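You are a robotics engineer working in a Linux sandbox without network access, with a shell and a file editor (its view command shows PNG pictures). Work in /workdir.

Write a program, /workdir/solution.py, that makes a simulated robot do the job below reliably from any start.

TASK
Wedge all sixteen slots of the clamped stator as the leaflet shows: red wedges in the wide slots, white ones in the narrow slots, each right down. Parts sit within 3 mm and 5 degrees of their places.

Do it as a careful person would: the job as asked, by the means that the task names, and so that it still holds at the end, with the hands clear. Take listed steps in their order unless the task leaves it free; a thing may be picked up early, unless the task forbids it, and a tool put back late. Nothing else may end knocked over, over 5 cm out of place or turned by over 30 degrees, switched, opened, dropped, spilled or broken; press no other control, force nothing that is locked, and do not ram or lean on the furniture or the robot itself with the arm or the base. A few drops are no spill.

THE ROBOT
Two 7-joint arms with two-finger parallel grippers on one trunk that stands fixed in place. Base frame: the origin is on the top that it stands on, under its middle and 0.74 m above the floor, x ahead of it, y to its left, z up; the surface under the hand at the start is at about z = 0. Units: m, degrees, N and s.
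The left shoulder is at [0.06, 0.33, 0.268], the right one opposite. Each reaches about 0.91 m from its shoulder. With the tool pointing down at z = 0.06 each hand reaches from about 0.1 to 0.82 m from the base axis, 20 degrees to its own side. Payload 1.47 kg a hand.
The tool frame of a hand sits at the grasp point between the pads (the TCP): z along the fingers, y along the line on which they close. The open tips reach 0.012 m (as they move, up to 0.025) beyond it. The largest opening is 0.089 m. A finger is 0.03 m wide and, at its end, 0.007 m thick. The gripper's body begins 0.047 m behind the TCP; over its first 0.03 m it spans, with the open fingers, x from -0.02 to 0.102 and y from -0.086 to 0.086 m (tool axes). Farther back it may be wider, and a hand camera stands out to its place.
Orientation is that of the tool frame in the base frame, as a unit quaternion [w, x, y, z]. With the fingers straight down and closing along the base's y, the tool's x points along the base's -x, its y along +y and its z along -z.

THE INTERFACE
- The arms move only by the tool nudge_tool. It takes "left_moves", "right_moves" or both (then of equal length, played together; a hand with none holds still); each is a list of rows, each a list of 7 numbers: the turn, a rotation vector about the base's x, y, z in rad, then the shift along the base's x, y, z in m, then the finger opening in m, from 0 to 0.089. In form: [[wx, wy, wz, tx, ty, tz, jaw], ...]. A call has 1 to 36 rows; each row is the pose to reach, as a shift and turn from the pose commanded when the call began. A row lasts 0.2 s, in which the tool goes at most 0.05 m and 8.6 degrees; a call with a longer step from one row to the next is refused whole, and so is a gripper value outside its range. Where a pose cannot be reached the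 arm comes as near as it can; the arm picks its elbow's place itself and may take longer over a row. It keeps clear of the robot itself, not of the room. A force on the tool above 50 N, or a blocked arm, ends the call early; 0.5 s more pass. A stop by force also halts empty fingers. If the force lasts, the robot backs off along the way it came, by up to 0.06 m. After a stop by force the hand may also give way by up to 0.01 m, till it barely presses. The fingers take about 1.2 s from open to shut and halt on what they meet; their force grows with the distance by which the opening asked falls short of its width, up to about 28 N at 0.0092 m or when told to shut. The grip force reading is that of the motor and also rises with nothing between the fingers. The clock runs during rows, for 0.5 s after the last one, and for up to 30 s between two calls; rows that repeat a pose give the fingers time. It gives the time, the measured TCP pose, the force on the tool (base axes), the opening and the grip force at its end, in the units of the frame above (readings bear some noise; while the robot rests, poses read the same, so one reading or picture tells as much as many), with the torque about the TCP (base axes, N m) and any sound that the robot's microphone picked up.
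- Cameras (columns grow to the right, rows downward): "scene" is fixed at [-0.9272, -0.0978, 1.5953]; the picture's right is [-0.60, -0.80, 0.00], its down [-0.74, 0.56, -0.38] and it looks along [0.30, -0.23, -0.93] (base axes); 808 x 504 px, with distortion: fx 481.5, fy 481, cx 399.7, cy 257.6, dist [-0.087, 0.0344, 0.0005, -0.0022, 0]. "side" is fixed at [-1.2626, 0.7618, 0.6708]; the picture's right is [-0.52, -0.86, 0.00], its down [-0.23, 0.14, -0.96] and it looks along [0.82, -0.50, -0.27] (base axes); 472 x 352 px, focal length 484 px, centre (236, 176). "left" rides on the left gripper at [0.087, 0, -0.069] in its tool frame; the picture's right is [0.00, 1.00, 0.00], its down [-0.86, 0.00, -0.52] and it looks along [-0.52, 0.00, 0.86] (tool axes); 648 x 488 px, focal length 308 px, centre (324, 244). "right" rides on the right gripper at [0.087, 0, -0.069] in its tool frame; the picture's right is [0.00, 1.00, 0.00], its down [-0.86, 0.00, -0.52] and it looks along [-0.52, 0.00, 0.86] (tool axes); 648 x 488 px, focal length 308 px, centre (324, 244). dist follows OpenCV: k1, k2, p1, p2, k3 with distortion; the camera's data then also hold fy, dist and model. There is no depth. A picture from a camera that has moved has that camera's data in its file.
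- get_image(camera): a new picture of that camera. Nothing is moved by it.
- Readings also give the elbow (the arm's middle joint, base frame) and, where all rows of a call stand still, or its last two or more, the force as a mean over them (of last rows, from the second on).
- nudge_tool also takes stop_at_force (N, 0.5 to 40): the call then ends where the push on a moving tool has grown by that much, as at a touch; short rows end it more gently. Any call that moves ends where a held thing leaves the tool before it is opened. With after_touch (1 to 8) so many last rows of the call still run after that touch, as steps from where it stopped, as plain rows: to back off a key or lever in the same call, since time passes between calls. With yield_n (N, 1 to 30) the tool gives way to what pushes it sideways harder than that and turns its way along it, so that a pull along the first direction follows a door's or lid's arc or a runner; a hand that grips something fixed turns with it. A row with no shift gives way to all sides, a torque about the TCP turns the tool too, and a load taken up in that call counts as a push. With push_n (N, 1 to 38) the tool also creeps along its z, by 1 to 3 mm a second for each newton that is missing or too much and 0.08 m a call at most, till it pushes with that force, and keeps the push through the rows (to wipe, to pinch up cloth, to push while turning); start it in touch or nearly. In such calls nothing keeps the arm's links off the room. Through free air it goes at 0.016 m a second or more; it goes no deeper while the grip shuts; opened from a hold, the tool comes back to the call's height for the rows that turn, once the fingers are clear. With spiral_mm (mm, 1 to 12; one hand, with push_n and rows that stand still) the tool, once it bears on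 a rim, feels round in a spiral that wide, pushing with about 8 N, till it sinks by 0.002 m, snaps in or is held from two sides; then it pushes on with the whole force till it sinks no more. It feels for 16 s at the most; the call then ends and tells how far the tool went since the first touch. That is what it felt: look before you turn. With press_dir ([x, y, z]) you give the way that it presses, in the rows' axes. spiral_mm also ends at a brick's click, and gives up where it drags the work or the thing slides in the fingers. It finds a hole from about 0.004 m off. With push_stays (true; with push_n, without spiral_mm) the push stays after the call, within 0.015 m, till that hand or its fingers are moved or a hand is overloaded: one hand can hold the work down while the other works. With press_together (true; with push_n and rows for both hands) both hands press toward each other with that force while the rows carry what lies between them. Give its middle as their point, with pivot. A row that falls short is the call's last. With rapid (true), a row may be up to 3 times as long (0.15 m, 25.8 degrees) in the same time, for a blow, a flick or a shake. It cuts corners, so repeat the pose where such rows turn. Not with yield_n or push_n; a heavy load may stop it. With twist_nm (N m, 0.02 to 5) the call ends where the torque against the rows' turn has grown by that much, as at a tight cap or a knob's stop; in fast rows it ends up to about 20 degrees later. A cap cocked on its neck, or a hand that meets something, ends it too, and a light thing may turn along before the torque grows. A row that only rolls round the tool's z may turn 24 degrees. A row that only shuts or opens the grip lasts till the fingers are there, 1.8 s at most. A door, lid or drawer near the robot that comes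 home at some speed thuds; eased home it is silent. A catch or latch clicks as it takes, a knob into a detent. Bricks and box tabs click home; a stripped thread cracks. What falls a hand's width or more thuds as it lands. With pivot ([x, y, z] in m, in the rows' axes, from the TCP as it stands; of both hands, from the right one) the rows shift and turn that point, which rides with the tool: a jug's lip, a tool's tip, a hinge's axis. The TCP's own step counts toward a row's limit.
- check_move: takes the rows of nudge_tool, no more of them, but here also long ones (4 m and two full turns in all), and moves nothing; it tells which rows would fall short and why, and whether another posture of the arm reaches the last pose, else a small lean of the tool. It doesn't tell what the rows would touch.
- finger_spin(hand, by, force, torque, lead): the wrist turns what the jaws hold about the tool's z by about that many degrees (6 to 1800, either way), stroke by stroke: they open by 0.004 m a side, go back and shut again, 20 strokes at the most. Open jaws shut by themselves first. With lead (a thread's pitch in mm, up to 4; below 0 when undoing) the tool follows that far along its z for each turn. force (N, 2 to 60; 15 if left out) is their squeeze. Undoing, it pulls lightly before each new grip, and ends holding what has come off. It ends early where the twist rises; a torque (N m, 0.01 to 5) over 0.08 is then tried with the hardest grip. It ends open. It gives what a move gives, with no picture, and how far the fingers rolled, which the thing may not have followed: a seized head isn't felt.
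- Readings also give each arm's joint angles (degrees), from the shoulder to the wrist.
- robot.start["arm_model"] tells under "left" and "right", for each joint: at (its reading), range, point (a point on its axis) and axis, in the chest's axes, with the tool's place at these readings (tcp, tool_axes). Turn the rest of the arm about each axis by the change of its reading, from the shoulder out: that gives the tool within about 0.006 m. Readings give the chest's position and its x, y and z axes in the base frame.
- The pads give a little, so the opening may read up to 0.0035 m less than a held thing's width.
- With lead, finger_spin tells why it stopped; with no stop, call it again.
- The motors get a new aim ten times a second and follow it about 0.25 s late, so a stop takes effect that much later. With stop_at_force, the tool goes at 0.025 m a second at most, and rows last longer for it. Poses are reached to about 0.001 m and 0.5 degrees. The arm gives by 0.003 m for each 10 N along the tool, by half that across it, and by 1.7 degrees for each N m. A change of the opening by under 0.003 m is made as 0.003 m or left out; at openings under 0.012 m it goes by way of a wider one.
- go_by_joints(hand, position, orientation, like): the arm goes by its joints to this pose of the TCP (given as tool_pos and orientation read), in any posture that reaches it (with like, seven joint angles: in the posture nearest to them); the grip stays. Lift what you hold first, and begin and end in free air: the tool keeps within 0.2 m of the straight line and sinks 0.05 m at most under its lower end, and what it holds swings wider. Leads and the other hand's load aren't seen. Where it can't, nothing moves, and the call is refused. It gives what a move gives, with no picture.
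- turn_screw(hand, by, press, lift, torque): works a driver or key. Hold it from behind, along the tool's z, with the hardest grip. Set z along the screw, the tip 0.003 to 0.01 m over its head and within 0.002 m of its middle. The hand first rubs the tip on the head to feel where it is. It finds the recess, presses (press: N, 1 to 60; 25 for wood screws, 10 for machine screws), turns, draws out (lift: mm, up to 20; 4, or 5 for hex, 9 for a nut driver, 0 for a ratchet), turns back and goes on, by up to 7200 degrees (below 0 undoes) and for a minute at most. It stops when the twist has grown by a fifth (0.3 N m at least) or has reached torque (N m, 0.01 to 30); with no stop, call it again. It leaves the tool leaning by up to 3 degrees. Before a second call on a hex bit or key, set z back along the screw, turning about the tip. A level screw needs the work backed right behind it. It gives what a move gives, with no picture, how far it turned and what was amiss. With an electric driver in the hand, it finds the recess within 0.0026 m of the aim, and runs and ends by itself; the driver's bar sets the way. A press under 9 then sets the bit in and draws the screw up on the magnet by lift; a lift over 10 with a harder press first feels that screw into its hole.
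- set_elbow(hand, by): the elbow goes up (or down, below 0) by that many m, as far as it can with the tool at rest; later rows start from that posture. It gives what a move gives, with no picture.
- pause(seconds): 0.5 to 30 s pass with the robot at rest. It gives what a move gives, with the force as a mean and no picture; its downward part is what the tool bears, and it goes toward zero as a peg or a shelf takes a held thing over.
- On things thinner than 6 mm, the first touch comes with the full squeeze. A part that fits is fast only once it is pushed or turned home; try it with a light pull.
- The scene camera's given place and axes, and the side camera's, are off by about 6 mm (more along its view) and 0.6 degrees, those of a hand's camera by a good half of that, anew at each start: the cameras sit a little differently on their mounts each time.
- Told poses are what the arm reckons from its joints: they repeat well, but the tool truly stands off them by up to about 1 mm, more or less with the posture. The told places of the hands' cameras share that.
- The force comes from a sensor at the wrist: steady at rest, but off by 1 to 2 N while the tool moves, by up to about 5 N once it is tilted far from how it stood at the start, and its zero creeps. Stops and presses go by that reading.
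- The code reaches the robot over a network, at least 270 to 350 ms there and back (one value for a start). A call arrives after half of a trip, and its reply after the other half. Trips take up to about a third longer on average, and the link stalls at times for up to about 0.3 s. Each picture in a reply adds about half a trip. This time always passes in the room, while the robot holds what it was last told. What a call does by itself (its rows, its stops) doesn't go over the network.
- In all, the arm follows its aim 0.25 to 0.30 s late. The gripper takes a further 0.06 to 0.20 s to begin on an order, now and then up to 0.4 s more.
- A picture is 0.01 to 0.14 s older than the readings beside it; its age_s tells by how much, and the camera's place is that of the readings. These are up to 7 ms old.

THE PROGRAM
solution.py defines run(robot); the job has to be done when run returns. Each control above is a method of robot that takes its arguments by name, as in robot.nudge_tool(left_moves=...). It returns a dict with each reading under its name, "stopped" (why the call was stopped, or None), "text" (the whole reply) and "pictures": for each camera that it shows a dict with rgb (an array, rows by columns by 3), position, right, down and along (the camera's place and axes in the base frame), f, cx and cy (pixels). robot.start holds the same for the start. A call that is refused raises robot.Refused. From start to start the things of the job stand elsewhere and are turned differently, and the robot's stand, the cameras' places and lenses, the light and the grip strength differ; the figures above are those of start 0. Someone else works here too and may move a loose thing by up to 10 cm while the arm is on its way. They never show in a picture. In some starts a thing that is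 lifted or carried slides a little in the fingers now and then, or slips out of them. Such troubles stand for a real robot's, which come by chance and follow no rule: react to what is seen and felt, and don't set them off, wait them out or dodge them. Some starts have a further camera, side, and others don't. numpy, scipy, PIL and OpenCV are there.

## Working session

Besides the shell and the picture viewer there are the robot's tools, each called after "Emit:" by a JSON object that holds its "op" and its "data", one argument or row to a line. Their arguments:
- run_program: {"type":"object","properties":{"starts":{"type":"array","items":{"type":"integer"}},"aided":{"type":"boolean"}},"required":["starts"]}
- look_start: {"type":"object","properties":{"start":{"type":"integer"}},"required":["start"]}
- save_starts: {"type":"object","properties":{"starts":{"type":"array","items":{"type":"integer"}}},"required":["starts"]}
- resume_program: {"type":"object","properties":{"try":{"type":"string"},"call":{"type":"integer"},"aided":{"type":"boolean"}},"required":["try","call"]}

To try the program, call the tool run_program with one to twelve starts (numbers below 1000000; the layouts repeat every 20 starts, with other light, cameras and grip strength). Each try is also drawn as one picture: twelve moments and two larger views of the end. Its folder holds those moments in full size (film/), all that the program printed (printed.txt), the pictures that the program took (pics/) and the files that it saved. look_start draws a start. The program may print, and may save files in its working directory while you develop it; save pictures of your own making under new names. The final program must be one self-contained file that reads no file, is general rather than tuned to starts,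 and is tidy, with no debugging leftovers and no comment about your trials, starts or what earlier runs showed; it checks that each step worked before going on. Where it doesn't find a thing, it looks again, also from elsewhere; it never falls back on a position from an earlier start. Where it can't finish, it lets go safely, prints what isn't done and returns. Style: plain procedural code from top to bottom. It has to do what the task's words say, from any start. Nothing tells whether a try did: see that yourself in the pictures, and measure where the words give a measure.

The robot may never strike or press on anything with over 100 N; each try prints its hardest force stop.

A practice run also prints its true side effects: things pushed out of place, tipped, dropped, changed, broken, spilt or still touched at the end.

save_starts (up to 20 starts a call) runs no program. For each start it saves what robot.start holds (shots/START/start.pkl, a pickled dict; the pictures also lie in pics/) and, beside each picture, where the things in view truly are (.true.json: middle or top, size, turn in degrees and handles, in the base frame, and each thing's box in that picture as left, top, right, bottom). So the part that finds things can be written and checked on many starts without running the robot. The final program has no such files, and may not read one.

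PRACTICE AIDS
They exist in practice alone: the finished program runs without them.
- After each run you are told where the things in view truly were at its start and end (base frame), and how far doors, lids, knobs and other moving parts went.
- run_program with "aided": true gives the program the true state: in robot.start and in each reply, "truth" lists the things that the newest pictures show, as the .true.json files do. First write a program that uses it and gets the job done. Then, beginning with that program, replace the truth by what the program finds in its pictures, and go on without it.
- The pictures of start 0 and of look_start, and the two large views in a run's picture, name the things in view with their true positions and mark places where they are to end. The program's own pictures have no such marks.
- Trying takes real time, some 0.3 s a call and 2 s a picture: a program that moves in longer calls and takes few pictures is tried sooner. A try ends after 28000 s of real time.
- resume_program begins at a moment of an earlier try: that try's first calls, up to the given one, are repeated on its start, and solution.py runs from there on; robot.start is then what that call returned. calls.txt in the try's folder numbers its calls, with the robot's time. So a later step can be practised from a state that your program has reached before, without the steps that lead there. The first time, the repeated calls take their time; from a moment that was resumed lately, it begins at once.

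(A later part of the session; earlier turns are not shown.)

```bash
cd /workdir; sed -n 1,400p main.py
```

```text
"""Wedge the sixteen slots of the clamped stator: the red wedges first, then the white ones."""
import cv2
import numpy as np
from scipy.optimize import least_squares
from scipy.spatial.transform import Rotation

# The parts (m). Slots count anticlockwise and come in pairs, wide and narrow by turns.
FACE_Z = 0.070
FLOOR_Z = 0.026
BORE = 0.03285
LIP = 0.03585
NECK = 0.00116
SLOT_RADIUS = 0.0372
SLOT_ANGLES = np.radians(11.25 + 22.5 * np.arange(16))
SLOT_COLOURS = ['red' if k % 4 in (0, 3) else 'white' for k in range(16)]
SLOT_HALF_WIDTH = {'red': 0.0043, 'white': 0.0031}
PLATE_HALF = np.array([0.072, 0.097])
PLATE_Z = 0.018
WINDING_Z = 0.082
WEDGE_LENGTH = 0.052
WEDGE_THICKNESS = 0.0028
WEDGE_WIDTH = {'red': 0.008, 'white': 0.006}
BLOCK_HALF = np.array([0.035, 0.070])
BLOCK_Z = 0.018
POCKETS = np.array([[x, y] for y in (-0.054, -0.018, 0.018, 0.054) for x in (-0.019, 0.019)])

# The hand and the heights of its TCP (m).
FINGER_REACH = 0.0245
OPEN, AJAR, SHUT = 0.089, 0.018, 0.0
BASE_ROOM = 0.14
TURNING_ROOM = 0.23
OWN_ROOM = 0.33
PARK_Z = 0.40
SURVEY_Z = 0.30
CARRY_Z = 0.160
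PEEK_Z = 0.100
GRASP_Z = 0.062
END_GRIP = 0.018
MEETING = np.array([0.34, 0.0, 0.28])
UP = np.array([0.0, 0.0, 1.0])

# A finger's underside: its half width, the distance out from its pad, and the height over its tip (m).
FINGER_SHAPE = ((0.015, 0.0, 0.0), (0.015, 0.007, 0.0), (0.015, 0.011, 0.012), (0.014, 0.016, 0.045),
                (0.012, 0.022, 0.052), (0.012, 0.030, 0.057), (0.012, 0.042, 0.059), (0.012, 0.053, 0.061))

# The underside of the gripper's body and camera: ahead, aside, and the height over the fingertips (m).
BODY_SHAPE = np.array([(x, y, 0.066) for x in np.linspace(-0.035, 0.024, 6) for y in np.linspace(-0.063, 0.063, 11)]
                      + [(x, y, 0.070) for x in np.linspace(-0.11, -0.05, 5) for y in np.linspace(-0.025, 0.025, 4)])

# Where a wedge's tip feels for its slot: outward and sideways of where it is seen (mm).
SEARCH = ((0, 0), (0, 2), (0, -2), (1, 0), (-1, 0), (0, 4), (0, -4), (1, 2.5), (-1, 2.5), (1, -2.5), (-1, -2.5),
          (2, 0), (-2, 0), (0, 6.5), (0, -6.5))

# How the hand may stand to a fallen wedge: its twist (degrees) and how far ahead of the wedge's middle it is (m).
STRAIGHT = [(0, ahead) for ahead in (-END_GRIP, 0, 0.009, -0.009, 0.018, -0.028, 0.028, -0.034, 0.034)]
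ASKEW = [(twist, ahead) for twist in (20, -20, 35, -35, 90, 70, -70) for ahead in (0, 0.012, -0.012, 0.024, -0.024)]

# Layers of a picture, as weights on the logarithms of its red, green and blue.
LAYERS = {'blue': (0, 0, 1), 'warm': (1, 0, -1), 'copper': (1, -1, 0), 'ruby': (1, -2, 1)}
WEDGE_LAYER = {'red': 'ruby', 'white': 'blue'}


class Trouble(Exception):
    """A step has failed."""


# ---------------------------------------------------------------- geometry

def turn(angle):
    """The rotation by an angle about the vertical."""
    return Rotation.from_rotvec(angle * UP).as_matrix()


def attitude(angles):
    """The tool's axes: fingers down, then rolled, pitched about the closing line and yawed."""
    return Rotation.from_euler('ZYX', angles).as_matrix() @ np.diag([-1.0, 1.0, -1.0])


def angles_of(rot, yaw):
    """The yaw, pitch and roll of the tool's axes, with the yaw within half a turn of a given one."""
    angles = Rotation.from_matrix(rot @ np.diag([-1.0, 1.0, -1.0])).as_euler('ZYX')
    angles[0] = yaw + (angles[0] - yaw + np.pi) % (2 * np.pi) - np.pi
    return angles


def at(point, z):
    return np.array([point[0], point[1], z])


def place(pose, xy, z):
    """Points given in the flat frame pose = (x, y, yaw), in the base frame at the height z."""
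    xy = np.asarray(xy, float)
    c, s = np.cos(pose[2]), np.sin(pose[2])
    x, y = pose[0] + c * xy[..., 0] - s * xy[..., 1], pose[1] + s * xy[..., 0] + c * xy[..., 1]
    return np.stack([x, y, z + np.zeros_like(x)], -1)


def local(pose, points):
    """The flat coordinates of base-frame points in the frame pose = (x, y, yaw)."""
    return (np.asarray(points)[..., :2] - pose[:2]) @ turn(pose[2])[:2, :2]


def heading(angle):
    return np.array([np.cos(angle), np.sin(angle), 0.0])


def keep_off(point, centre, radius):
    """The point, pushed out to a flat distance from the centre if it is nearer than that."""
    beyond = at(point - centre, 0.0)
    return point + beyond * max(radius / np.linalg.norm(beyond) - 1, 0)


def wrist_offset(arm, point, yaw):
    """How far a yaw is turned, from 0 to a full turn, from the way in which the arm reaches for the point."""
    return arm['side'] * (yaw - np.arctan2(*(point[:2] - arm['shoulder'][:2])[::-1])) % (2 * np.pi)


def wrist_yaw(arm, point, yaw):
    """This yaw, give or take full turns, as the wrist can reach it at the point."""
    return np.arctan2(*(point[:2] - arm['shoulder'][:2])[::-1]) + arm['side'] * wrist_offset(arm, point, yaw)


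def handy_yaw(arm, yaw):
    """Of the two yaws that put the jaws on the same line, the one that suits this arm's wrist."""
    middle = arm['side'] * np.radians(60)
    return middle + (yaw - middle + np.pi / 2) % np.pi - np.pi / 2


# ---------------------------------------------------------------- moving

def read(arm, reply):
    name = arm['name']
    w, x, y, z = reply[name + '_orientation']
    arm['pos'] = np.array(reply[name + '_tool_pos'])
    arm['rot'] = Rotation.from_quat([x, y, z, w]).as_matrix()
    arm['width'] = reply[name + '_width']
    arm['force'] = np.array(reply[name + '_ft_force'])


def new_arm(robot, name, side):
    shoulder = at(robot.start['arm_model'][name]['point'][0], 0.0)
    arm = {'name': name, 'side': side, 'shoulder': shoulder, 'other': shoulder * [1, -1, 1],
           'jaw': OPEN, 'parked': False, 'mount': np.zeros(6), 'colour': None, 'block': None,
           'pockets': list(range(8)), 'failed': [], 'shifted': False, 'eased': False,
           'pocket': None, 'hang': None, 'offset': (0, 0)}
    read(arm, robot.start)
    arm['aim'], arm['angles'] = arm['pos'], angles_of(arm['rot'], 0.0)
    return arm


def finger_reach(opening):
    return FINGER_REACH - 0.011 * (opening / OPEN) ** 3


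def holding(arm):
    return arm['jaw'] == SHUT and arm['width'] > 0.001


def move(robot, arm, *stops, step=0.04, rest=1, touch=None):
    """Go through the stops: each is a jaw opening, a point, or a point with the tool's angles.
    Gives why the hand was stopped, or None."""
    state, rows = np.array([*arm['aim'], *arm['angles'], arm['jaw']]), []
    for stop in stops:
        goal = np.array([*stop, *state[len(stop):]] if np.ndim(stop) else [*state[:6], stop])
        change = goal - state
        count = np.ceil(max(np.linalg.norm(change[:3]) / step, np.linalg.norm(change[3:6]) / np.radians(7.5),
                            float(change[6] != 0)))
        rows += [state + change * k / count for k in np.arange(1, count + 1)] + [goal] * bool(count)
        state = goal
    rows += [state] * (rest - 1)
    options = {} if touch is None else {'stop_at_force': touch}
    while rows:
        batch = rows[:next((k for k, row in enumerate(rows[:36]) if np.abs(row[3:6] - arm['angles']).sum() > 2.9), 36)]
        back = attitude(arm['angles']).T
        moves = [[*Rotation.from_matrix(attitude(row[3:6]) @ back).as_rotvec(), *(row[:3] - arm['aim']), row[6]]
                 for row in batch]
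        reply = robot.nudge_tool(**{arm['name'] + '_moves': np.array(moves).tolist()}, **options)
        read(arm, reply)
        arm['aim'], arm['angles'], arm['jaw'] = batch[-1][:3], batch[-1][3:6], batch[-1][6]
        if reply['stopped'] or np.linalg.norm(arm['pos'] - arm['aim']) > 0.008:
            arm['aim'], arm['angles'] = arm['pos'], angles_of(arm['rot'], arm['angles'][0])
            return reply['stopped'] or 'out of reach'
        rows = rows[len(batch):]
    if np.linalg.norm(arm['force']) < 2.0:
        arm['aim'] = arm['aim'] + 0.2 * (arm['pos'] - arm['aim'])
        arm['angles'] = arm['angles'] + 0.2 * (angles_of(arm['rot'], arm['angles'][0]) - arm['angles'])
    return None


def travel(robot, arm, goal, angles, jaw=None, clear=CARRY_Z):
    """Rise to a clear height, go across and come down on the goal. Near the other arm's base the
    hand moves straight and does not turn."""
    height = max(clear, goal[2], arm['aim'][2])
    stops = [at(arm['aim'], height), arm['jaw'] if jaw is None else jaw]
    for end, turned in ((arm['aim'], arm['angles']), (goal, angles)):
        stops.append([*keep_off(at(end, height), arm['other'], TURNING_ROOM), *turned])
    loaded = holding(arm)
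    stopped = move(robot, arm, *stops, at(goal, height), goal, rest=2)
    if stopped and loaded == holding(arm):
        raise Trouble(f"the {arm['name']} arm was stopped on its way ({stopped})")


def swing(robot, arm, *bearings):
    """Raise the hand and swing the arm, elbow up, through these bearings in degrees to its own side."""
    move(robot, arm, at(arm['aim'], PARK_Z))
    for bearing in bearings:
        angle = arm['side'] * np.radians(bearing)
        angles = np.array([angle + arm['side'] * np.radians(60), 0, 0])
        goal = at(arm['shoulder'] + 0.43 * heading(angle), PARK_Z)
        x, y, z, w = Rotation.from_matrix(attitude(angles)).as_quat()
        try:
            read(arm, robot.go_by_joints(hand=arm['name'], position=goal.tolist(), orientation=[w, x, y, z],
                                         like=[-bearing, -10, 0, 105, 0, 85, -120]))
        except robot.Refused as refusal:
            raise Trouble(f"the {arm['name']} arm cannot swing round ({refusal})")
        arm['aim'], arm['angles'] = arm['pos'], angles_of(arm['rot'], angles[0])


def park(robot, arm):
    """Take the arm round to the back, where its shoulder leaves the other one most room."""
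    if not arm['parked']:
        swing(robot, arm, 0, 80, 160)
        arm['parked'] = True


def unpark(robot, arm):
    """Bring the arm to the front in its roomiest posture, from the back or from wherever it has got to."""
    swing(robot, arm, *((80, 0) if arm['parked'] else (0,)))
    arm['parked'] = False


def take_over(robot, arms, arm, afresh=False):
    """Leave the bench to this arm, and put it first among the arms."""
    arms.sort(key=lambda other: other is not arm)
    park(robot, arms[1])
    if arm['parked'] or afresh:
        unpark(robot, arm)
        travel(robot, arm, at(arm['stator'], CARRY_Z + 0.02), (0, 0, 0))


# ---------------------------------------------------------------- pictures

def remount(view, mount):
    """The view with the camera's shift and turn on its mount applied to its told pose."""
    axes = view['told_axes']
    return dict(view, pos=view['told_pos'] + axes @ mount[:3],
                axes=axes @ Rotation.from_rotvec(mount[3:]).as_matrix())


def project(view, points):
    seen = (np.asarray(points) - view['pos']) @ view['axes']
    return view['centre'] + view['f'] * seen[..., :2] / np.maximum(seen[..., 2:], 1e-3)


def sample(view, layer, points):
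    """A layer of the view at points in the base frame; zero outside the picture."""
    pixels = project(view, points).astype(np.float32)
    count = pixels.size // 2
    grid = np.resize(pixels, (count // 1024 + 1, 1024, 2))
    depth = view[layer].shape[2:]
    values = cv2.remap(view[layer], grid, None, cv2.INTER_LINEAR)
    return values.reshape(-1, *depth)[:count].reshape(pixels.shape[:-1] + depth)


def finger_mask(view, arm):
    """One where the picture shows the room, zero where it shows the hand's own fingers."""
    free = np.ones(view['grey'].shape, np.uint8)
    half, tip = arm['width'] / 2, finger_reach(arm['width'])
    for sign in (-1, 1):
        for inner, outer, back, front in ((-0.002, 0.010, -0.045, tip + 0.003),
                                          (0.0, 0.016, -0.045, tip - 0.018),
                                          (0.0, 0.040, -0.060, tip - 0.036)):
            box = [[x, sign * (half + y), z] for x in (-0.018, 0.018) for y in (inner, outer) for z in (back, front)]
            outline = cv2.convexHull(project(view, arm['pos'] + box @ arm['rot'].T).astype(np.int32))
            cv2.fillConvexPoly(free, outline, 0)
    free[[0, -1], :] = free[:, [0, -1]] = 0
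    return free.astype(np.float32)


def make_view(picture, arm):
    rgb = picture['rgb']
    centre = np.array([picture['cx'], picture['cy']]) - 0.5
    if picture.get('dist') is not None:
        lens = np.array([[picture['f'], 0, centre[0]], [0, picture.get('fy', picture['f']), centre[1]], [0, 0, 1]])
        ideal = np.array([[picture['f'], 0, centre[0]], [0, picture['f'], centre[1]], [0, 0, 1]])
        rgb = cv2.undistort(rgb, lens, np.asarray(picture['dist'], float), None, ideal)
    soft = cv2.GaussianBlur(rgb.astype(np.float32), (0, 0), 0.7)
    logs = np.log(soft + 8)
    axes = np.stack([picture['right'], picture['down'], picture['along']], 1)
    view = {'told_pos': np.array(picture['position']), 'told_axes': Rotation.from_matrix(axes).as_matrix(),
            'f': picture['f'], 'centre': centre, 'grey': np.sqrt(soft.mean(2)), 'colour': logs}
    for layer, weights in LAYERS.items():
        view[layer] = logs @ np.float32(weights)
    view = remount(view, arm['mount'])
    view['free'] = finger_mask(view, arm)
    return view


def look(robot, arm):
    return make_view(robot.get_image(camera=arm['name'])['pictures'][arm['name']], arm)


def ground(middle, half, pitch, z):
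    """A level square grid of points; rows run along x, columns along y."""
    steps = np.arange(-round(half / pitch), round(half / pitch) + 1) * pitch
    x, y = np.meshgrid(middle[0] + steps, middle[1] + steps, indexing='ij')
    return np.stack([x, y, np.full_like(x, z)], -1)


def correlate(image, kernel):
    return cv2.filter2D(image.astype(np.float32), -1, kernel.astype(np.float32), borderType=cv2.BORDER_CONSTANT)


def find_edges(view, layer, points, normals, reach, least):
    """Near each point, the pixel where the layer rises most along the normal, the edge's normal
    in the picture, and a weight that is zero where no edge shows."""
    shifts = np.linspace(-reach, reach, 31)
    line = points[:, None] + shifts[:, None] * normals[:, None]
    span = 0.8 * np.linalg.norm(points - view['pos'], axis=1)[:, None, None] / view['f'] * normals[:, None]
    rise = sample(view, layer, line + span) - sample(view, layer, line - span)
    rise = np.linalg.norm(rise, axis=2) if rise.ndim == 3 else rise
    best, where = rise.max(1), rise.argmax(1)
    crest = np.clip(rise - 0.7 * best[:, None], 0, None) + 1e-12
    found = points + (crest @ shifts / crest.sum(1))[:, None] * normals
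    along = project(view, points + 1e-4 * np.cross(normals, UP)) - project(view, points)
    across = along[:, ::-1] * [-1, 1] / np.linalg.norm(along, axis=1)[:, None]
    visible = sample(view, 'free', line).min(1) > 0.99
    weights = visible * (best > least) * (where > 0) * (where < 30) * np.clip(best / (5 * least), 0, 1)
    return project(view, found), across, weights, visible


def fit_outline(view, layer, outline, pose, reaches, least, loose, within=0.9):
    """Fit pose = (x, y, yaw, z) so that the outline lies on the picture's edges; only the entries
    listed in loose change. Gives the pose, the share of the outline that fits, and those edges."""
    pose = np.array(pose, float)
    for reach in reaches:
        points = place(pose, outline[:, :2], pose[3] + outline[:, 2])
        normals = place([0, 0, pose[2]], outline[:, 3:5], 0.0)
        pixels, across, weights, visible = find_edges(view, layer, points, normals, reach, least)
        if np.count_nonzero(weights) < 20:
            return pose, 0.0, None

        def misses(trial):
            return ((project(view, place(trial, outline[:, :2], trial[3] + outline[:, 2])) - pixels) * across).sum(1)

        for _ in range(4):
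            miss = misses(pose)
            slopes = np.stack([(misses(pose + 1e-5 * np.eye(4)[k]) - miss) / 1e-5 for k in loose], 1)
            weighted = slopes.T * weights / (1 + (miss / (500 * reach)) ** 2)
            pose[loose] -= np.linalg.solve(weighted @ slopes + 1e-3 * np.eye(len(loose)), weighted @ miss)
    good = (weights > 0) & (np.abs(misses(pose)) < within)
    return pose, good.sum() / max(visible.sum(), len(outline) / 3), (outline[good], pixels[good], across[good])


# ---------------------------------------------------------------- the stator

def stator_outline(filled=()):
    """Edge points of the teeth, as (x, y, z, normal toward the steel)."""
    rows = []
    for k, angle in enumerate(SLOT_ANGLES):
        out, side = heading(angle), heading(angle + np.pi / 2)
        half = SLOT_HALF_WIDTH[SLOT_COLOURS[k]]
        for arc in angle + np.radians(np.linspace(4, 18.5, 9)):
            rows.append([*(BORE * heading(arc)), *heading(arc)[:2]])
        for sign in (-1, 1):
            for depth in (0.0009, 0.0015, 0.0021):
                rows.append([*((BORE + depth) * out + sign * NECK * side), *(sign * side[:2])])
            if k not in filled:
                for offset in np.arange(0.002, half - 0.0005, 0.0006):
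                    rows.append([*(LIP * out + sign * offset * side), *(-out[:2])])
                for depth in (0.0009, 0.0015):
                    rows.append([*((LIP + depth) * out + sign * half * side), *(sign * side[:2])])
    return np.array(rows)


def spot_winding(views):
    """The middle of the copper ring that all the views agree on, or None."""
    grid = ground([0.33, 0.0], 0.40, 0.002, FACE_Z + 0.008)
    radius = np.linalg.norm(ground([0, 0], 0.076, 0.002, 0.0), axis=-1)
    ring = (radius > 0.047) & (radius < 0.056)
    rest = (radius < 0.030) | ((radius > 0.066) & (radius < 0.076))
    scores = []
    for view in views:
        copper = np.clip((sample(view, 'copper', grid) - np.median(view['copper']) - 0.15) / 0.15, 0, 1)
        scores.append(correlate(copper * sample(view, 'free', grid), ring / ring.sum() - rest / rest.sum()))
    score = np.min(scores, axis=0)
    return grid[np.unravel_index(score.argmax(), score.shape)] if score.max() > 0.45 else None


def match_teeth(view, near, yaws):
    """Search around a point for the stator's face, then fit it. Gives what fit_outline gives."""
    outline, pitch = stator_outline(), 0.0005
    images = []
    for z in FACE_Z + np.arange(-0.009, 0.0091, 0.003):
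        grid = ground(near, 0.058, pitch, z)
        grey = sample(view, 'grey', grid)
        grey = cv2.GaussianBlur(grey, (0, 0), 1.0) - cv2.GaussianBlur(grey, (0, 0), 6.0)
        images.append((np.tanh(grey) * sample(view, 'free', grid), grid))
    best, start = -np.inf, None
    for yaw in yaws:
```

```bash
cd /workdir; sed -n 400,760p main.py
```

```text
    for yaw in yaws:
        kernel = np.zeros((161, 161), np.float32)
        for sign in (-1, 1):
            cells = place([0, 0, yaw], outline[:, :2] + sign * 0.0008 * outline[:, 3:5], 0.0)[:, :2] / pitch
            np.add.at(kernel, tuple(np.rint(cells + 80).astype(int).T), sign)
        for image, grid in images:
            score = cv2.matchTemplate(image, kernel, cv2.TM_CCORR)
            if score.max() > best:
                x, y, z = grid[80:, 80:][np.unravel_index(score.argmax(), score.shape)]
                best, start = score.max(), [x, y, yaw, z]
    return fit_outline(view, 'grey', outline, start, (0.002, 0.0014, 0.001, 0.0008), 0.15, [0, 1, 2, 3])


def wide_slot_yaw(view, pose):
    """The stator's yaw, stepped by whole slots until the slots counted as wide are the wide ones."""
    beside = [[LIP + depth, sign * 0.0037] for depth in (0.001, 0.0015, 0.002) for sign in (-1, 1)]
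    steel = np.array([sample(view, 'grey', place([*pose[:2], pose[2] + angle], beside, pose[3])).mean()
                      for angle in SLOT_ANGLES])
    wide = np.array(SLOT_COLOURS) == 'red'
    steps = min(range(-2, 2), key=lambda k: np.roll(steel, -k)[wide].mean())
    return pose[2] + steps * np.pi / 8


def survey(robot, arm, x, y):
    travel(robot, arm, np.array([x, y, SURVEY_Z]), (0, np.radians(30), 0), OPEN)
    return look(robot, arm)


def find_stator(robot, arms):
    for x, y in ((0.36, 0.0), (0.42, 0.04), (0.28, -0.04), (0.36, 0.12), (0.36, -0.12)):
        order = sorted(arms, key=lambda arm: -arm['side'] * (y - arms[0]['aim'][1] / 2 - arms[1]['aim'][1] / 2))
        middle = spot_winding([survey(robot, arm, x, y + 0.16 * arm['side']) for arm in order])
        if middle is not None:
            return middle
    raise Trouble('the stator was not found')


def calibrate(robot, arm, middle):
    """Look at the stator from several sides; find its pose and how the camera sits on its mount."""
    sightings, yaws = [], np.radians(np.arange(-11.25, 11.25, 1.25))
    for yaw, pitch, ahead, z in ((0, 30, 0.035, 0.15), (0, 0, 0.02, 0.14), (65, 0, 0.02, 0.19),
                                 (90, 30, 0.035, 0.15), (135, 0, 0.02, 0.14), (90, 0, 0.02, 0.14)):
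        yaw = arm['side'] * np.radians(yaw)
        travel(robot, arm, at(middle + ahead * heading(yaw), z), (yaw, np.radians(pitch), 0), OPEN, 0.14)
        view = look(robot, arm)
        pose, share, edges = match_teeth(view, middle, yaws)
        if not sightings and share > 0.4:
            yaws = [wide_slot_yaw(view, pose)]
            pose, share, edges = match_teeth(view, middle, yaws)
        if share > 0.55:
            sightings.append((view, pose, edges))
            middle, yaws = at(pose, 0.0), [pose[2]]
    if len(sightings) < 4:
        raise Trouble('the slots of the stator cannot be made out')

    def misses(values):
        stator, mount, bloom, wobbles = values[:4], values[4:10], values[10], values[11:].reshape(-1, 6)
        parts = [(wobbles / np.repeat([0.00025, 0.002], 3)).ravel(), mount / np.repeat([0.0035, 0.006], 3),
                 [(stator[3] - FACE_Z) / 0.0004]]
        for (view, _, (outline, pixels, across)), wobble in zip(sightings, wobbles):
            points = place(stator, outline[:, :2] + bloom * outline[:, 3:5], stator[3])
            parts.append(((project(remount(view, mount + wobble), points) - pixels) * across).sum(1))
        return np.concatenate(parts)

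    values = least_squares(misses, [*sightings[0][1], *np.zeros(7 + 6 * len(sightings))], x_scale='jac').x
    arm['stator'], arm['mount'] = values[:4], values[4:10]


def refit_stator(view, arm, filled):
    """The stator's pose as this view shows it, which takes out the arm's error in this posture."""
    stator, share, _ = fit_outline(view, 'grey', stator_outline(filled), arm['stator'],
                                   (0.0014, 0.001, 0.0008), 0.15, [0, 1])
    return stator if share > 0.3 else arm['stator']


def filled_slots(robot, arm):
    """Look down on the stator. Gives the slots whose mouths show a wedge of their colour."""
    yaw = arm['side'] * np.radians(45)
    travel(robot, arm, at(arm['stator'], 0.15) + 0.04 * heading(yaw), (yaw, np.radians(30), 0), OPEN)
    view = look(robot, arm)
    stator = refit_stator(view, arm, range(16))
    teeth = place(stator, [0.0385 * heading(angle + np.pi / 16)[:2] for angle in SLOT_ANGLES], stator[3])
    filled = set()
    for slot, angle in enumerate(SLOT_ANGLES):
        layer, least = WEDGE_LAYER[SLOT_COLOURS[slot]], 0.45 if SLOT_COLOURS[slot] == 'red' else -1.0
        mouth = place([*stator[:2], stator[2] + angle], [[SLOT_RADIUS, y] for y in (-0.0015, 0, 0.0015)], stator[3])
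        if sample(view, layer, mouth).mean() - np.median(sample(view, layer, teeth)) > least:
            filled.add(slot)
    return filled


# ---------------------------------------------------------------- the blocks

def block_outline(camera):
    """Points on the edges of the block that show from this place in its frame, as (x, y, z, normal)."""
    rows = []
    for axis in (0, 1):
        for sign in (-1, 1):
            out, along = sign * np.eye(2)[axis], np.eye(2)[1 - axis]
            for z in (BLOCK_Z, 0.0) if camera @ out > BLOCK_HALF[axis] + 0.02 else (BLOCK_Z,):
                for offset in np.arange(0.004 - BLOCK_HALF[1 - axis], BLOCK_HALF[1 - axis] - 0.003, 0.002):
                    rows.append([*(BLOCK_HALF * out + offset * along), z, *out])
    return np.array(rows)


def fit_block(view, guess):
    """The block's pose (x, y, yaw) near a guess, or None if its outline is not there."""
    outline = block_outline(local(guess, view['pos']))
    steps = np.arange(-0.012, 0.0121, 0.001)
    shifts = np.stack([*np.meshgrid(steps, steps), np.zeros((25, 25))], -1).reshape(-1, 1, 3)
    best, start = -1.0, None
    for yaw in guess[2] + np.radians(np.arange(-9, 9.1, 1.5)):
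        points = place([*guess[:2], yaw], outline[:, :2], outline[:, 2]) + shifts
        normals = place([0, 0, yaw], 0.0008 * outline[:, 3:5], 0.0)
        rise = sample(view, 'colour', points + normals) - sample(view, 'colour', points - normals)
        score = (np.tanh(np.linalg.norm(rise, axis=2) / 0.2) * sample(view, 'free', points)).sum(1)
        if score.max() > best:
            best, start = score.max(), [*(guess[:2] + shifts[score.argmax(), 0, :2]), yaw, 0.0]
    pose, share, _ = fit_outline(view, 'colour', outline, start, (0.002, 0.0015), 0.05, [0, 1, 2], 1.5)
    return pose[:3] if share > 0.6 else None


def standing_wedges(view, pose, colour):
    """For each pocket of the block, how plainly a wedge of this colour is seen in it (plain above 1)."""
    wood = place(pose, [[x, y] for x in np.linspace(-0.028, 0.028, 9) for y in (-0.036, 0.0, 0.036)], BLOCK_Z)
    wood = wood[sample(view, 'free', wood) > 0.99]
    if len(wood) < 5:
        return np.zeros(len(POCKETS))
    shift = np.linspace(-0.0015, 0.0015, 5)
    bars = place(pose, POCKETS[:, None, None] + np.stack([0 * shift, shift], 1)[:, None] + np.zeros((8, 2)),
                 np.linspace(0.023, 0.034, 8))
    level = {layer: sample(view, layer, bars) - np.median(sample(view, layer, wood))
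             for layer in ('copper', 'warm', 'blue')}
    if colour == 'red':
        likeness = level['copper'] / 0.2
    else:
        likeness = np.minimum(-level['warm'] / 0.12, 4 + level['blue'] / 0.1)
    return np.median(likeness * sample(view, 'free', bars), axis=2).max(1)


def spot_blocks(view, stator):
    """The poses of all wooden blocks of the right size in the view."""
    grid = ground([0.30, 0.0], 0.50, 0.0025, BLOCK_Z)
    free = sample(view, 'free', grid)
    warm = sample(view, 'warm', grid)
    wood = np.clip((warm - np.median(warm[free > 0.99]) - 0.06) / 0.1, 0, 1) * free
    wood[(np.abs(local(stator, grid)) < PLATE_HALF).all(-1)] = 0
    cells = ground([0, 0], 0.10, 0.0025, 0.0)
    yaws, scores = np.radians(np.arange(0, 180, 4)), []
    for yaw in yaws:
        beyond = (np.abs(local([0, 0, yaw], cells)) - BLOCK_HALF).max(-1)
        inside, around = beyond < 0, (beyond > 0.002) & (beyond < 0.016)
        scores.append(correlate(wood, inside / inside.sum() - around / around.sum()))
    score, best_yaw = np.max(scores, axis=0), np.argmax(scores, axis=0)
    blocks = []
    while score.max() > 0.5:
        cell = np.unravel_index(score.argmax(), score.shape)
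        pose = fit_block(view, np.array([*grid[cell][:2], yaws[best_yaw[cell]]]))
        if pose is not None:
            blocks.append(pose)
        score[np.linalg.norm(grid - grid[cell], axis=-1) < 0.06] = 0
    return blocks


def find_block(robot, arm):
    """Look from above for the arm's block, which stands across the stator from it, until two views agree.
    Notes its pose and the colour of its wedges."""
    stator, earlier = arm['stator'], []
    for ahead, aside in ((0.0, 0.10), (-0.04, 0.06), (0.04, 0.04), (-0.04, 0.16), (0.02, -0.02)):
        view = survey(robot, arm, stator[0] + ahead, stator[1] - aside * arm['side'])
        poses = [pose for pose in spot_blocks(view, stator) if (pose[1] - stator[1]) * arm['side'] < 0]
        for pose in poses:
            shown = {colour: standing_wedges(view, pose, colour) for colour in WEDGE_WIDTH}
            colour = arm['colour'] or max(shown, key=lambda colour: shown[colour].mean())
            if shown[colour].max() > 1 and any(np.linalg.norm((pose - other)[:2]) < 0.008 for other in earlier):
                arm.update(block=pose, colour=colour, pockets=list(range(8)), failed=[])
                move(robot, arm, [*at(arm['aim'], CARRY_Z + 0.04), 0, 0, 0])
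                return
        earlier += poses
    raise Trouble(f"the block for the {arm['name']} arm was not found")


# ---------------------------------------------------------------- fallen wedges

def relief(arms, points):
    """The height of the work and of the robot's feet under each point."""
    x, y = np.moveaxis(np.abs(local(arms[0]['stator'], points)), -1, 0)
    radius = np.hypot(x, y)
    height = np.select([radius < BORE, radius < 0.045, radius < 0.062, (x < 0.011) & (y < 0.087),
                        radius < 0.066, (x < PLATE_HALF[0]) & (y < PLATE_HALF[1])],
                       [FLOOR_Z, FACE_Z, WINDING_Z, WINDING_Z, FACE_Z, PLATE_Z], 0.0)
    for arm in arms:
        flat = local(arm['block'], points)
        on_block = (np.abs(flat) < BLOCK_HALF).all(-1)
        standing = (np.abs(flat[on_block][:, None] - POCKETS[arm['pockets']]) < 0.007).all(-1).any(-1)
        height[on_block] = np.where(standing, WEDGE_LENGTH, BLOCK_Z)
    for foot, radius in ((arms[0]['shoulder'], 0.07), (arms[1]['shoulder'], 0.07), (np.zeros(3), 0.055)):
        height[np.linalg.norm(points[..., :2] - foot[:2], axis=-1) < radius] = PARK_Z
    return height


def agreed(views, arms, points, values):
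    """The mean of the values from those views in which neither the fingers nor the work hide the points.
    One view alone counts for little."""
    seen = np.array([sample(view, 'free', points) > 0.99 for view in views])
    for view, clear in zip(views, seen):
        for level in (0.017, 0.035, 0.051, 0.069, 0.081):
            share = (level - points[..., 2:]) / (view['pos'][2] - points[..., 2:])
            clear &= (share[..., 0] < 0) | (relief(arms, points + share * (view['pos'] - points)) < level)
    return (values * seen).sum(0) / np.maximum(seen.sum(0) + 0.3, 2.3)


def bar_points(bars, count):
    """Points along bars of a wedge's length. A bar is six numbers: its middle and its unit axis."""
    return bars[..., None, :3] + np.linspace(-0.5, 0.5, count)[:, None] * WEDGE_LENGTH * bars[..., None, 3:]


def settle(arms, bars):
    """The bars laid level if they nearly are, and let down until they rest on something."""
    bars = bars.copy()
    bars[np.abs(bars[:, 5]) < 0.22, 5] = 0
    bars[:, 3:] /= np.linalg.norm(bars[:, 3:], axis=1, keepdims=True)
    line = bar_points(bars, 35)[:, 1:-1]
    bars[:, 2] -= (line[..., 2] - relief(arms, line)).min(1) - WEDGE_THICKNESS / 2
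    return bars


def likeness(views, arms, colour, bars):
    """How well each bar shows as a wedge of this colour along its whole length, up to 1."""
    line, half, ridges = bar_points(bars, 21), WEDGE_WIDTH[colour] / 2, []
    for view in views:
        side = np.cross(line - view['pos'], bars[:, None, 3:])
        side /= np.linalg.norm(side, axis=-1, keepdims=True)
        level = [sample(view, WEDGE_LAYER[colour], line + offset * side)
                 for offset in (-half - 0.0015, -0.6 * half, 0, 0.6 * half, half + 0.0015)]
        ridges.append(np.tanh((np.mean(level[1:4], axis=0) - np.maximum(level[0], level[4])) / 0.5))
    ridge = agreed(views, arms, line, np.array(ridges))
    return ridge.mean(1) - 0.7 * ridge[:, 1:-1].std(1)


def rough_bars(views, arms, colour, near, half):
    """Bars through the places near a point where the views agree on something thin of this colour."""
    grid = np.stack([ground(near, half, 0.0025, z) for z in np.arange(0.0015, 0.135, 0.0025)], 2)
    marks = []
    for view in views:
        layer = view[WEDGE_LAYER[colour]]
        coded = np.uint8(np.clip(128 + 40 * (layer - np.median(layer)), 0, 255))
        view['mark'] = np.clip((coded - np.float32(cv2.medianBlur(coded, 41))) / 16, 0, 1) * view['free']
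        marks.append(sample(view, 'mark', grid))
    marks = np.array(marks)
    likely = (grid[..., 2] > relief(arms, grid[:, :, :1]) - 0.001) & ((marks > 0.5).sum(0) >= 2)
    volume = np.zeros(likely.shape)
    volume[likely] = agreed(views, arms, grid[likely], marks[:, likely])
    cells = np.argwhere(volume > 0.55)
    volume = np.pad(volume, 10)
    rises = np.arcsin(np.linspace(-0.1, 1, 400).clip(0))
    axes = np.array([np.cos(rise) * heading(2.4 * k) + np.sin(rise) * UP for k, rise in enumerate(rises)])
    runs = np.array([np.mean([volume[tuple((cells + 10 + np.rint(k * axis).astype(int)).T)]
                              for k in range(-10, 11, 2)], axis=0) for axis in axes])
    return np.hstack([grid[tuple(cells.T)], axes[runs.argmax(0)]])[runs.max(0) > 0.4]


def propped(arms, bar):
    """Whether a bar lies level, stands upright, or has something to lean on."""
    line = bar_points(bar, 13)
    around = line[line[:, 2] >= bar[2], None] + np.array([0.007 * heading(angle) for angle in range(6)])
    return not 0 < abs(bar[5]) < 0.98 or (relief(arms, around) > around[..., 2] - 0.005).any()


def spot_strays(views, arms, colour, near, half):
    """What may be loose wedges of this colour near a point, as pairs of likeness and bar. Level bars are favoured."""
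    bars, found, random = rough_bars(views, arms, colour, near, half), [], np.random.default_rng(0)
    scores = likeness(views, arms, colour, settle(arms, bars))
    while len(bars) and len(found) < 6:
        best = bars[scores.argmax()]
        others = np.linalg.norm(bars[:, :3] - best[:3], axis=1) > 0.025
        bars, scores = bars[others], scores[others]
        for spread in np.geomspace(0.003, 0.0003, 12):
            changes = spread * random.normal(size=(150, 6)) * [1, 1, 0, 30, 30, 30]
            levelled = (best + changes[:50]) * [1, 1, 1, 1, 1, 0]
            trials = settle(arms, np.vstack([best, best + changes, levelled]))
            fits = likeness(views, arms, colour, trials) - 0.06 * (trials[:, 5] != 0)
            best = trials[fits.argmax()]
        found.append((fits.max(), best))
    return [(score, bar) for score, bar in found if score > 0.3 and propped(arms, bar)]


def look_round(robot, arm, point):
    """Four views from around a point, or from as near to it as the hand has room to turn."""
    point = np.array([np.clip(point[0], 0.20, arm['stator'][0] + 0.02), point[1], CARRY_Z + 0.02])
    point = keep_off(keep_off(point, arm['other'], TURNING_ROOM), arm['shoulder'], OWN_ROOM)
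    views = []
    for yaw in arm['side'] * np.radians([-10, 40, 90, 145]):
        travel(robot, arm, point, (yaw, 0, 0), OPEN)
        views.append(look(robot, arm))
    return views


def times_tried(tried, bar):
    return sum(np.linalg.norm(bar[:3] - point) < 0.008 for point in tried)


def find_strays(robot, arms, colour, tried):
    """Look about the bench until a fallen wedge shows plainly. Gives pairs of likeness and bar,
    the most promising first; places tried in vain count for less."""
    arm = arms[0]
    stator, across = at(arm['stator'], 0.0), np.array([0, -0.13 * arm['side'], 0])
    views, found = [], []

    def promise(pair):
        return pair[0] - 0.1 * times_tried(tried, pair[1])

    for point in (stator + across, stator, stator - across, stator - [0.12, 0, 0], stator + 1.8 * across):
        views = views[-4:] + look_round(robot, arm, point)
        found = sorted(found + spot_strays(views, arms, colour, point, 0.2), key=promise, reverse=True)
        if found and promise(found[0]) > 0.6:
            break
    return found


def hand_pose(point, yaw, ahead=0.0, aside=0.0):
    """The flat pose (x, y, yaw) of a hand that stands so far ahead of a point and aside."""
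    return np.array([*place([*point[:2], yaw], [ahead, aside], 0.0)[:2], yaw])


def lowest_tips(arms, pose, opening, margin):
    """How far down the fingertips of the upright hand can go at pose = (x, y, yaw) before it meets the work."""
    rows = [(x * (wide + margin), sign * (opening / 2 + out + margin * (out > 0)), up)
            for wide, out, up in FINGER_SHAPE for x in (-1, -0.5, 0, 0.5, 1) for sign in (-1, 1)]
    rows = np.vstack([rows, BODY_SHAPE])
    return (relief(arms, place(pose, rows[:, :2], 0.0)) - rows[:, 2]).max()


def handy_pose(arm, pose):
    """Whether the wrist can turn to pose = (x, y, yaw), with the camera clear of the leaflet behind the stator."""
    return (np.radians(35) < wrist_offset(arm, pose, pose[2]) < np.radians(300)
            and pose[0] - 0.1 * np.cos(pose[2]) < max(arm['stator'][0] + 0.11, pose[0] + 0.01))


def by_its_end(pose, bar):
    """Whether the hand at this pose has a level wedge where the other hand can take it from."""
    return bar[5] == 0 and np.allclose(local(pose, bar), (END_GRIP, 0), atol=0.0005)


def plan_grasps(arms, bar, colour, ways):
    """Ways to take up a fallen wedge, the best first: the hand's pose, its opening and the height of its tips."""
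    along = np.arctan2(bar[4], bar[3])
    outline = np.vstack([bar_points(bar, 53) + sign * WEDGE_WIDTH[colour] / 2 * heading(along + np.pi / 2)
                         for sign in (-1, 1)])
    grasps = []
    for margin in (0.004, 0.002):
        for twist, ahead in ways:
            for yaw in sorted(along + np.radians([twist, twist + 180]),
                              key=lambda yaw: abs(wrist_offset(arms[0], bar, yaw) - 2.2)):
                x, y = local([*bar[:2], yaw], outline).T
                held = np.abs(x - ahead) < 0.015
                if held.sum() < 8:
                    continue
                pose = hand_pose(bar, yaw, ahead, (y[held].min() + y[held].max()) / 2)
                opening = max(np.ptp(y[held]) + 2 * margin + 0.002, 0.012)
                top, lowest = outline[held, 2].max(), lowest_tips(arms, pose, opening, margin)
```

```bash
cd /workdir; sed -n 760,1100p main.py
```

```text
                top, lowest = outline[held, 2].max(), lowest_tips(arms, pose, opening, margin)
                if top > lowest + 0.001 + 0.003 * abs(bar[5]) and handy_pose(arms[0], pose):
                    grasps.append((pose, opening, max(top - 0.013, lowest - 0.005)))
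    return sorted(grasps, key=lambda grasp: not by_its_end(grasp[0], bar))


def jaw_room(arms, bar, colour):
    """How many straight grasps there are for a fallen wedge, and how many others."""
    return [len(plan_grasps(arms, bar, colour, ways)) for ways in (STRAIGHT, ASKEW)]


def plan_drag(arms, bar, colour):
    """How to draw a fallen wedge to where the jaws have most room for it: the hand's pose, the height of the
    wedge under it, and the shift. None if the fingertips cannot get it to a better place."""
    points = sorted(bar_points(bar, 13)[1:-1], key=lambda point: np.linalg.norm(point - bar[:3]))
    presses = [(hand_pose(point, yaw, ahead), point[2]) for point in points
               for ahead in (0, -0.009, 0.009) for yaw in np.radians(range(0, 360, 15))]
    most, best = jaw_room(arms, bar, colour), None
    for way in np.radians(range(0, 360, 30)):
        clear = presses
        for size in np.arange(0, 0.051, 0.01):
            shift = size * heading(way)
            moved = settle(arms, np.array([[*(bar[:3] + shift), *bar[3:]]]))[0]
            clear = [(pose, top) for pose, top in clear
                     if handy_pose(arms[0], pose + shift) and lowest_tips(arms, pose + shift, SHUT, 0.001) < top]
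            if moved[2] > bar[2] + 0.001 or not clear:
                break
            room = jaw_room(arms, moved, colour) if size else most
            if room > most:
                most, best = room, (*clear[0], shift)
    return best


def drag(robot, arm, pose, top, shift):
    """Press the shut fingertips lightly on something at the height top, and draw it along."""
    travel(robot, arm, at(pose, CARRY_Z), (wrist_yaw(arm, pose, pose[2]), 0, 0), SHUT)
    move(robot, arm, at(pose, top + FINGER_REACH - 0.004), step=0.005, touch=3.0)
    if arm['pos'][2] < top + FINGER_REACH + 0.008:
        move(robot, arm, arm['pos'] - 0.0012 * UP)
        move(robot, arm, arm['aim'] + shift + 0.002 * shift / np.linalg.norm(shift), step=0.003, touch=6.0)
    move(robot, arm, at(arm['aim'], CARRY_Z))


def make_room(robot, arms, owner, bar):
    """Draw a fallen wedge out of a tight place; failing that, draw its empty block a little away from it.
    Tells whether there was such a thing to try."""
    plan = plan_drag(arms, bar, owner['colour'])
    beside_block = (np.abs(local(owner['block'], bar)) < BLOCK_HALF + 0.03).all()
    if plan is None and beside_block and not owner['pockets'] and not owner['eased']:
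        away = at(owner['block'] - owner['stator'][:3], 0.0)
        shift, owner['eased'] = 0.025 * away / np.linalg.norm(away), True
        plan = hand_pose(owner['block'], np.arctan2(-away[1], -away[0])), BLOCK_Z, shift
        owner['block'] = owner['block'] + shift
    if plan is not None:
        drag(robot, arms[0], *plan)
    return plan is not None


def lay_down(robot, arms):
    """Lay the held wedge on a level place with room around it, and tip it over if it stands."""
    arm, best = arms[0], -np.inf
    disc = np.array([radius * heading(angle) for radius in (0.01, 0.022, 0.033) for angle in np.arange(0, 6.3, 0.3)])
    spots = [at(arm['stator'], 0.0) + radius * heading(angle)
             for radius in (0.14, 0.16, 0.18) for angle in np.radians(range(90, 271, 15))]
    for spot in [at(arm['block'], 0.0)] + spots:
        level = relief(arms, spot + disc)
        room = min(np.linalg.norm(spot - arm['other']) - BASE_ROOM, np.linalg.norm(spot) - BASE_ROOM,
                   np.linalg.norm(spot - arm['shoulder']) - OWN_ROOM + 0.06, 0.06)
        for yaw in arm['side'] * np.radians([60, 30, 90, 0, 120]):
            trial = hand_pose(spot, yaw, *-np.array(arm['offset']))
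            score = room - 3 * (max(level.max(), lowest_tips(arms, trial, 0.05, 0.004)) - level.min())
            if score > best and handy_pose(arm, trial):
                best, pose, floor = score, trial, level.min()
    travel(robot, arm, at(pose, CARRY_Z), (pose[2], 0, 0))
    if holding(arm):
        move(robot, arm, at(pose, floor + FINGER_REACH - 0.004), step=0.005, touch=2.5)
    freed = arm['aim'] + 0.009 * UP
    move(robot, arm, min(arm['width'] + 0.012, OPEN), freed)
    move(robot, arm, freed + 0.025 * heading(pose[2] + np.pi / 2), step=0.005, touch=3.0)
    move(robot, arm, at(arm['aim'], CARRY_Z))


def hand_over(robot, giver, taker):
    """Pass on a wedge that is held level by one end, so that the other hand has it lengthwise by its faces."""
    for height, pitch in ((CARRY_Z + 0.02, 0), (MEETING[2], 0), (MEETING[2], -60)):
        travel(robot, giver, at(MEETING, height), np.radians([0, pitch, 0]))
        if not holding(giver):
            return
    unpark(robot, taker)
    by_faces = giver['width'] < WEDGE_THICKNESS + 0.0015
    angles = np.radians([0, 30, 0]) if by_faces else taker['side'] * np.radians([90, 0, 30])
    outward, fingers = -giver['rot'][:, 0], giver['rot'][:, 2]
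    grasp = (giver['pos'] + (FINGER_REACH - (0.003 if by_faces else 0.001)) * fingers
             + (END_GRIP - WEDGE_LENGTH / 2 + GRASP_Z) * outward)
    before = grasp + 0.05 * outward
    if not (move(robot, taker, AJAR, [*before, *angles], rest=2) or move(robot, taker, grasp, step=0.004, touch=3.0)):
        move(robot, taker, SHUT, rest=2)
    if holding(taker):
        taker['hang'], taker['pocket'], taker['offset'] = GRASP_Z, None, (0, 0)
        move(robot, giver, AJAR, giver['aim'] - 0.03 * fingers, step=0.008)
    move(robot, taker, before, step=0.01)
    for arm in (giver, taker):
        move(robot, arm, [*(arm['aim'] + [0, 0.16 * arm['side'], 0]), 0, 0, 0])


def pick_up(robot, arm, pose, opening, tips):
    """Shut the jaws on a fallen wedge and lift it, unless it is caught on something."""
    travel(robot, arm, at(pose, CARRY_Z), (wrist_yaw(arm, pose, pose[2]), 0, 0), opening)
    move(robot, arm, at(pose, tips + finger_reach(opening)), step=0.005, touch=3.0)
    if arm['pos'][2] < tips + finger_reach(opening) + 0.011:
        move(robot, arm, SHUT, rest=2)
    if move(robot, arm, arm['aim'] + 0.02 * UP, step=0.004, touch=8.0):
        move(robot, arm, opening)
    move(robot, arm, at(arm['aim'], CARRY_Z), step=0.015)


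def fetch_stray(robot, arms, owner, bar, tried):
    """Take up a fallen wedge, or make room to. If it is caught by its end, pass it to the other hand."""
    colour, tries = owner['colour'], times_tried(tried, bar)
    tried.append(bar[:3])
    take_over(robot, arms, arms[not OWN_ROOM < np.linalg.norm(at(bar, 0.0) - arms[0]['shoulder']) < 0.65])
    arm = arms[0]
    found = spot_strays(look_round(robot, arm, bar), arms, colour, bar, 0.04)
    if not found:
        return
    bar = max(found, key=lambda pair: pair[0])[1]
    straight = plan_grasps(arms, bar, colour, STRAIGHT)
    grasps = straight + plan_grasps(arms, bar, colour, ASKEW)
    cramped = not grasps or (tries == 2 if len(straight) > 2 else tries % 2 == 0)
    if (cramped and make_room(robot, arms, owner, bar)) or not grasps:
        return
    pose, opening, tips = grasps[tries * (tries - 1) % len(grasps)]
    arm['hang'], arm['offset'] = None, local(pose, bar)
    pick_up(robot, arm, pose, opening, tips)
    if holding(arm):
        tried.pop()
        if by_its_end(pose, bar) and arm['width'] < WEDGE_WIDTH[colour] + 0.002:
            hand_over(robot, *arms)


# ---------------------------------------------------------------- the job

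def grasp_yaw(arm, point, yaw):
    """A yaw along this line that keeps the hand's camera off the other arm's base."""
    yaw = handy_yaw(arm, yaw)
    if np.linalg.norm(at(point, 0.0) - 0.09 * heading(yaw) - arm['other']) > 0.12:
        return yaw
    return wrist_yaw(arm, point, yaw + np.pi)


def base_room(arm, block, shift=0.0):
    """How far each pocket is from the other arm's base."""
    return np.linalg.norm(place(block, POCKETS, 0.0) + shift - arm['other'], axis=1)


def roomy_shift(arm, block):
    """The small shift of the block that best frees its wedges from the other arm's base."""
    rim = place(block, block_outline(np.zeros(2))[:, :2], 0.0)
    shifts = [size * heading(way) for size in (0.0, 0.01, 0.02, 0.03, 0.04)
              for way in arm['side'] * np.radians(np.arange(10, 100, 10))]
    shifts = [shift for shift in shifts if not shift.any()
              or (np.abs(local(arm['stator'], rim + shift)) > PLATE_HALF + 0.004).any(1).all()]
    return max(shifts, key=lambda shift: min(base_room(arm, block, shift)[arm['pockets']].min(), BASE_ROOM + 0.01)
               - 0.1 * np.linalg.norm(shift))


def take_wedge(robot, arm):
    """Draw a wedge out of the arm's block, held by its faces near the top. The hand may come up empty."""
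    pocket = max(arm['pockets'], key=base_room(arm, arm['block']).item)
    peek = place(arm['block'], POCKETS[pocket], PEEK_Z)
    yaw = grasp_yaw(arm, peek, arm['block'][2])
    travel(robot, arm, peek, (yaw, 0, 0), AJAR)
    block = fit_block(look(robot, arm), arm['block'])
    if block is None:
        find_block(robot, arm)
        return
    yaw, arm['block'] = yaw + block[2] - arm['block'][2], block
    grasp = place(block, POCKETS[pocket], GRASP_Z)
    stopped = move(robot, arm, [*at(grasp, GRASP_Z + 0.022), yaw], grasp, step=0.005, touch=5.0)
    if not stopped:
        move(robot, arm, SHUT, rest=2)
    if not holding(arm):
        move(robot, arm, at(arm['aim'], PEEK_Z))
        arm['failed'].append(pocket)
        if arm['failed'].count(pocket) > (2 if stopped else 1):
            arm['pockets'].remove(pocket)
        if stopped:
            raise Trouble('the hand does not get down to the wedge')
    elif base_room(arm, block)[arm['pockets']].min() < BASE_ROOM and not arm['shifted']:
        move(robot, arm, grasp + roomy_shift(arm, block), step=0.004, touch=6.0)
        arm['block'], arm['shifted'] = block + at(arm['aim'] - grasp, 0.0), True
        move(robot, arm, AJAR)
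    else:
        arm['hang'], arm['pocket'], arm['offset'] = arm['pos'][2], pocket, (0, 0)
        move(robot, arm, at(grasp, GRASP_Z + 0.03), step=0.008)


def slot_pose(arm, stator, slot):
    """Where the slot's mouth is, the way outward there, and the tool's angles for it."""
    angle = stator[2] + SLOT_ANGLES[slot]
    mouth = at(stator, stator[3]) + SLOT_RADIUS * heading(angle)
    return mouth, heading(angle), (handy_yaw(arm, angle + np.pi / 2), 0, 0)


def insert_wedge(robot, arm, slot, filled):
    """Lead the held wedge into the slot and let it slide down. Tells whether it went in."""
    mouth, out, angles = slot_pose(arm, arm['stator'], slot)
    touching = mouth[2] + arm['hang']
    travel(robot, arm, at(mouth, touching + 0.014), angles)
    if not holding(arm):
        return False
    mouth, out, angles = slot_pose(arm, refit_stator(look(robot, arm), arm, filled), slot)
    above, deep = touching + 0.005, max(touching - 0.020, WINDING_Z + FINGER_REACH + 0.002)
    for radial, sideways in SEARCH:
        aim = mouth + 0.001 * (radial * out + sideways * np.cross(UP, out))
        move(robot, arm, at(aim, above), at(aim, deep), step=0.003, touch=5.0)
        if holding(arm) and deep + 0.004 < arm['pos'][2] < touching - 0.005:
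            move(robot, arm, at(aim, deep), step=0.003, touch=12.0)
        if not holding(arm):
            return False
        if arm['pos'][2] < deep + 0.008:
            move(robot, arm, 0.013, at(arm['aim'], touching + 0.004), step=0.008)
            return True
        above = max(above, arm['pos'][2] + 0.005)
        move(robot, arm, at(arm['aim'], above))
    arm['hang'] = None
    return False


def press_home(robot, arm, slot):
    """Feel with the shut fingertips whether the wedge is right down, and push it if it is not. Tells whether it is."""
    mouth, out, _ = slot_pose(arm, arm['stator'], slot)
    home = mouth[2] - FACE_Z + FLOOR_Z + WEDGE_LENGTH + FINGER_REACH
    above = mouth - 0.0038 * out
    move(robot, arm, SHUT, at(above, arm['aim'][2]), at(above, home - 0.004), step=0.005, touch=5.0)
    if arm['pos'][2] > home + 0.0015:
        move(robot, arm, at(above, home - 0.004), step=0.004, touch=15.0)
    return arm['pos'][2] < home + 0.003


def trace_wedge(robot, arms, owner, doubtful, filled, tried):
    """Go after a wedge that is missing. If none lies about, it may have dropped into one of the doubtful
    slots, which look filled: feel those."""
    found = find_strays(robot, arms, owner['colour'], tried)
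    if doubtful and all(score < 0.45 for score, _ in found):
        for slot in doubtful:
            mouth, _, angles = slot_pose(arms[0], arms[0]['stator'], slot)
            travel(robot, arms[0], at(mouth, CARRY_Z), angles)
            if press_home(robot, arms[0], slot):
                filled.add(slot)
    elif found:
        fetch_stray(robot, arms, owner, found[0][1], tried)


def wedge_slots(robot, arms, owner, filled):
    """Wedge the slots of the colour in this arm's block, step by step, as what is held, seen and felt calls for."""
    slots = {slot for slot in range(16) if SLOT_COLOURS[slot] == owner['colour']}
    searches, troubles, afresh, seen, aimed, tried = 0, 0, False, set(), [], []
    for _ in range(90):
        try:
            arm = next((arm for arm in arms if holding(arm)), owner)
            take_over(robot, arms, arm, afresh)
            afresh, empty = False, sorted(slots - filled)
            if holding(arm) and arm['hang'] and empty:
                slot = min(empty, key=lambda slot: aimed.count(slot) + (slot in seen))
                aimed.append(slot)
                if insert_wedge(robot, arm, slot, filled):
                    arm['pockets'] = [pocket for pocket in arm['pockets'] if pocket != arm['pocket']]
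                    if press_home(robot, arm, slot):
                        filled.add(slot)
            elif holding(arm):
                lay_down(robot, arms)
            elif empty and owner['pockets'] and (len(empty) <= len(owner['pockets']) or searches >= 4):
                take_wedge(robot, arm)
            else:
                seen = slots & filled_slots(robot, arm)
                filled -= slots - seen
                if slots <= filled or searches >= 16:
                    return
                if len(slots - filled) > len(owner['pockets']):
                    searches += 1
                    trace_wedge(robot, arms, owner, seen - filled, filled, tried)
        except (Trouble, robot.Refused) as trouble:
            print('Trouble:', trouble)
            troubles, afresh = troubles + 1, True
            if troubles > 10:
                return


def get_ready(robot, arms):
    """Find the stator, and let each arm measure it and find its block."""
    for arm in arms:
        unpark(robot, arm)
    middle = find_stator(robot, arms)
    unpark(robot, arms[0])
    calibrate(robot, arms[1], middle)
    find_block(robot, arms[1])
    park(robot, arms[1])
    calibrate(robot, arms[0], middle)
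    find_block(robot, arms[0])
    if arms[0]['colour'] == arms[1]['colour']:
        raise Trouble('the red wedges cannot be told from the white ones')


def finish(robot, arms):
    """Lay down whatever is still held, and take the hands clear."""
    for arm in list(arms):
        if holding(arm):
            take_over(robot, arms, arm, True)
            lay_down(robot, arms)
    for arm in arms:
        park(robot, arm)


def run(robot):
    arms, filled = [new_arm(robot, 'right', -1), new_arm(robot, 'left', 1)], set()
    try:
        get_ready(robot, arms)
        for owner in sorted(arms, key=lambda arm: arm['colour'] != 'red'):
            wedge_slots(robot, arms, owner, filled)
    except (Trouble, robot.Refused) as trouble:
        print('Stopped:', trouble)
    try:
        finish(robot, arms)
    except (Trouble, robot.Refused) as trouble:
        print('The hands could not be taken clear:', trouble)
    for colour in ('red', 'white'):
        left = sum(SLOT_COLOURS[slot] == colour for slot in set(range(16)) - filled)
        print(f'Not done: {left} of the {colour} wedges.' if left else f'All eight {colour} wedges are in and down.')
```

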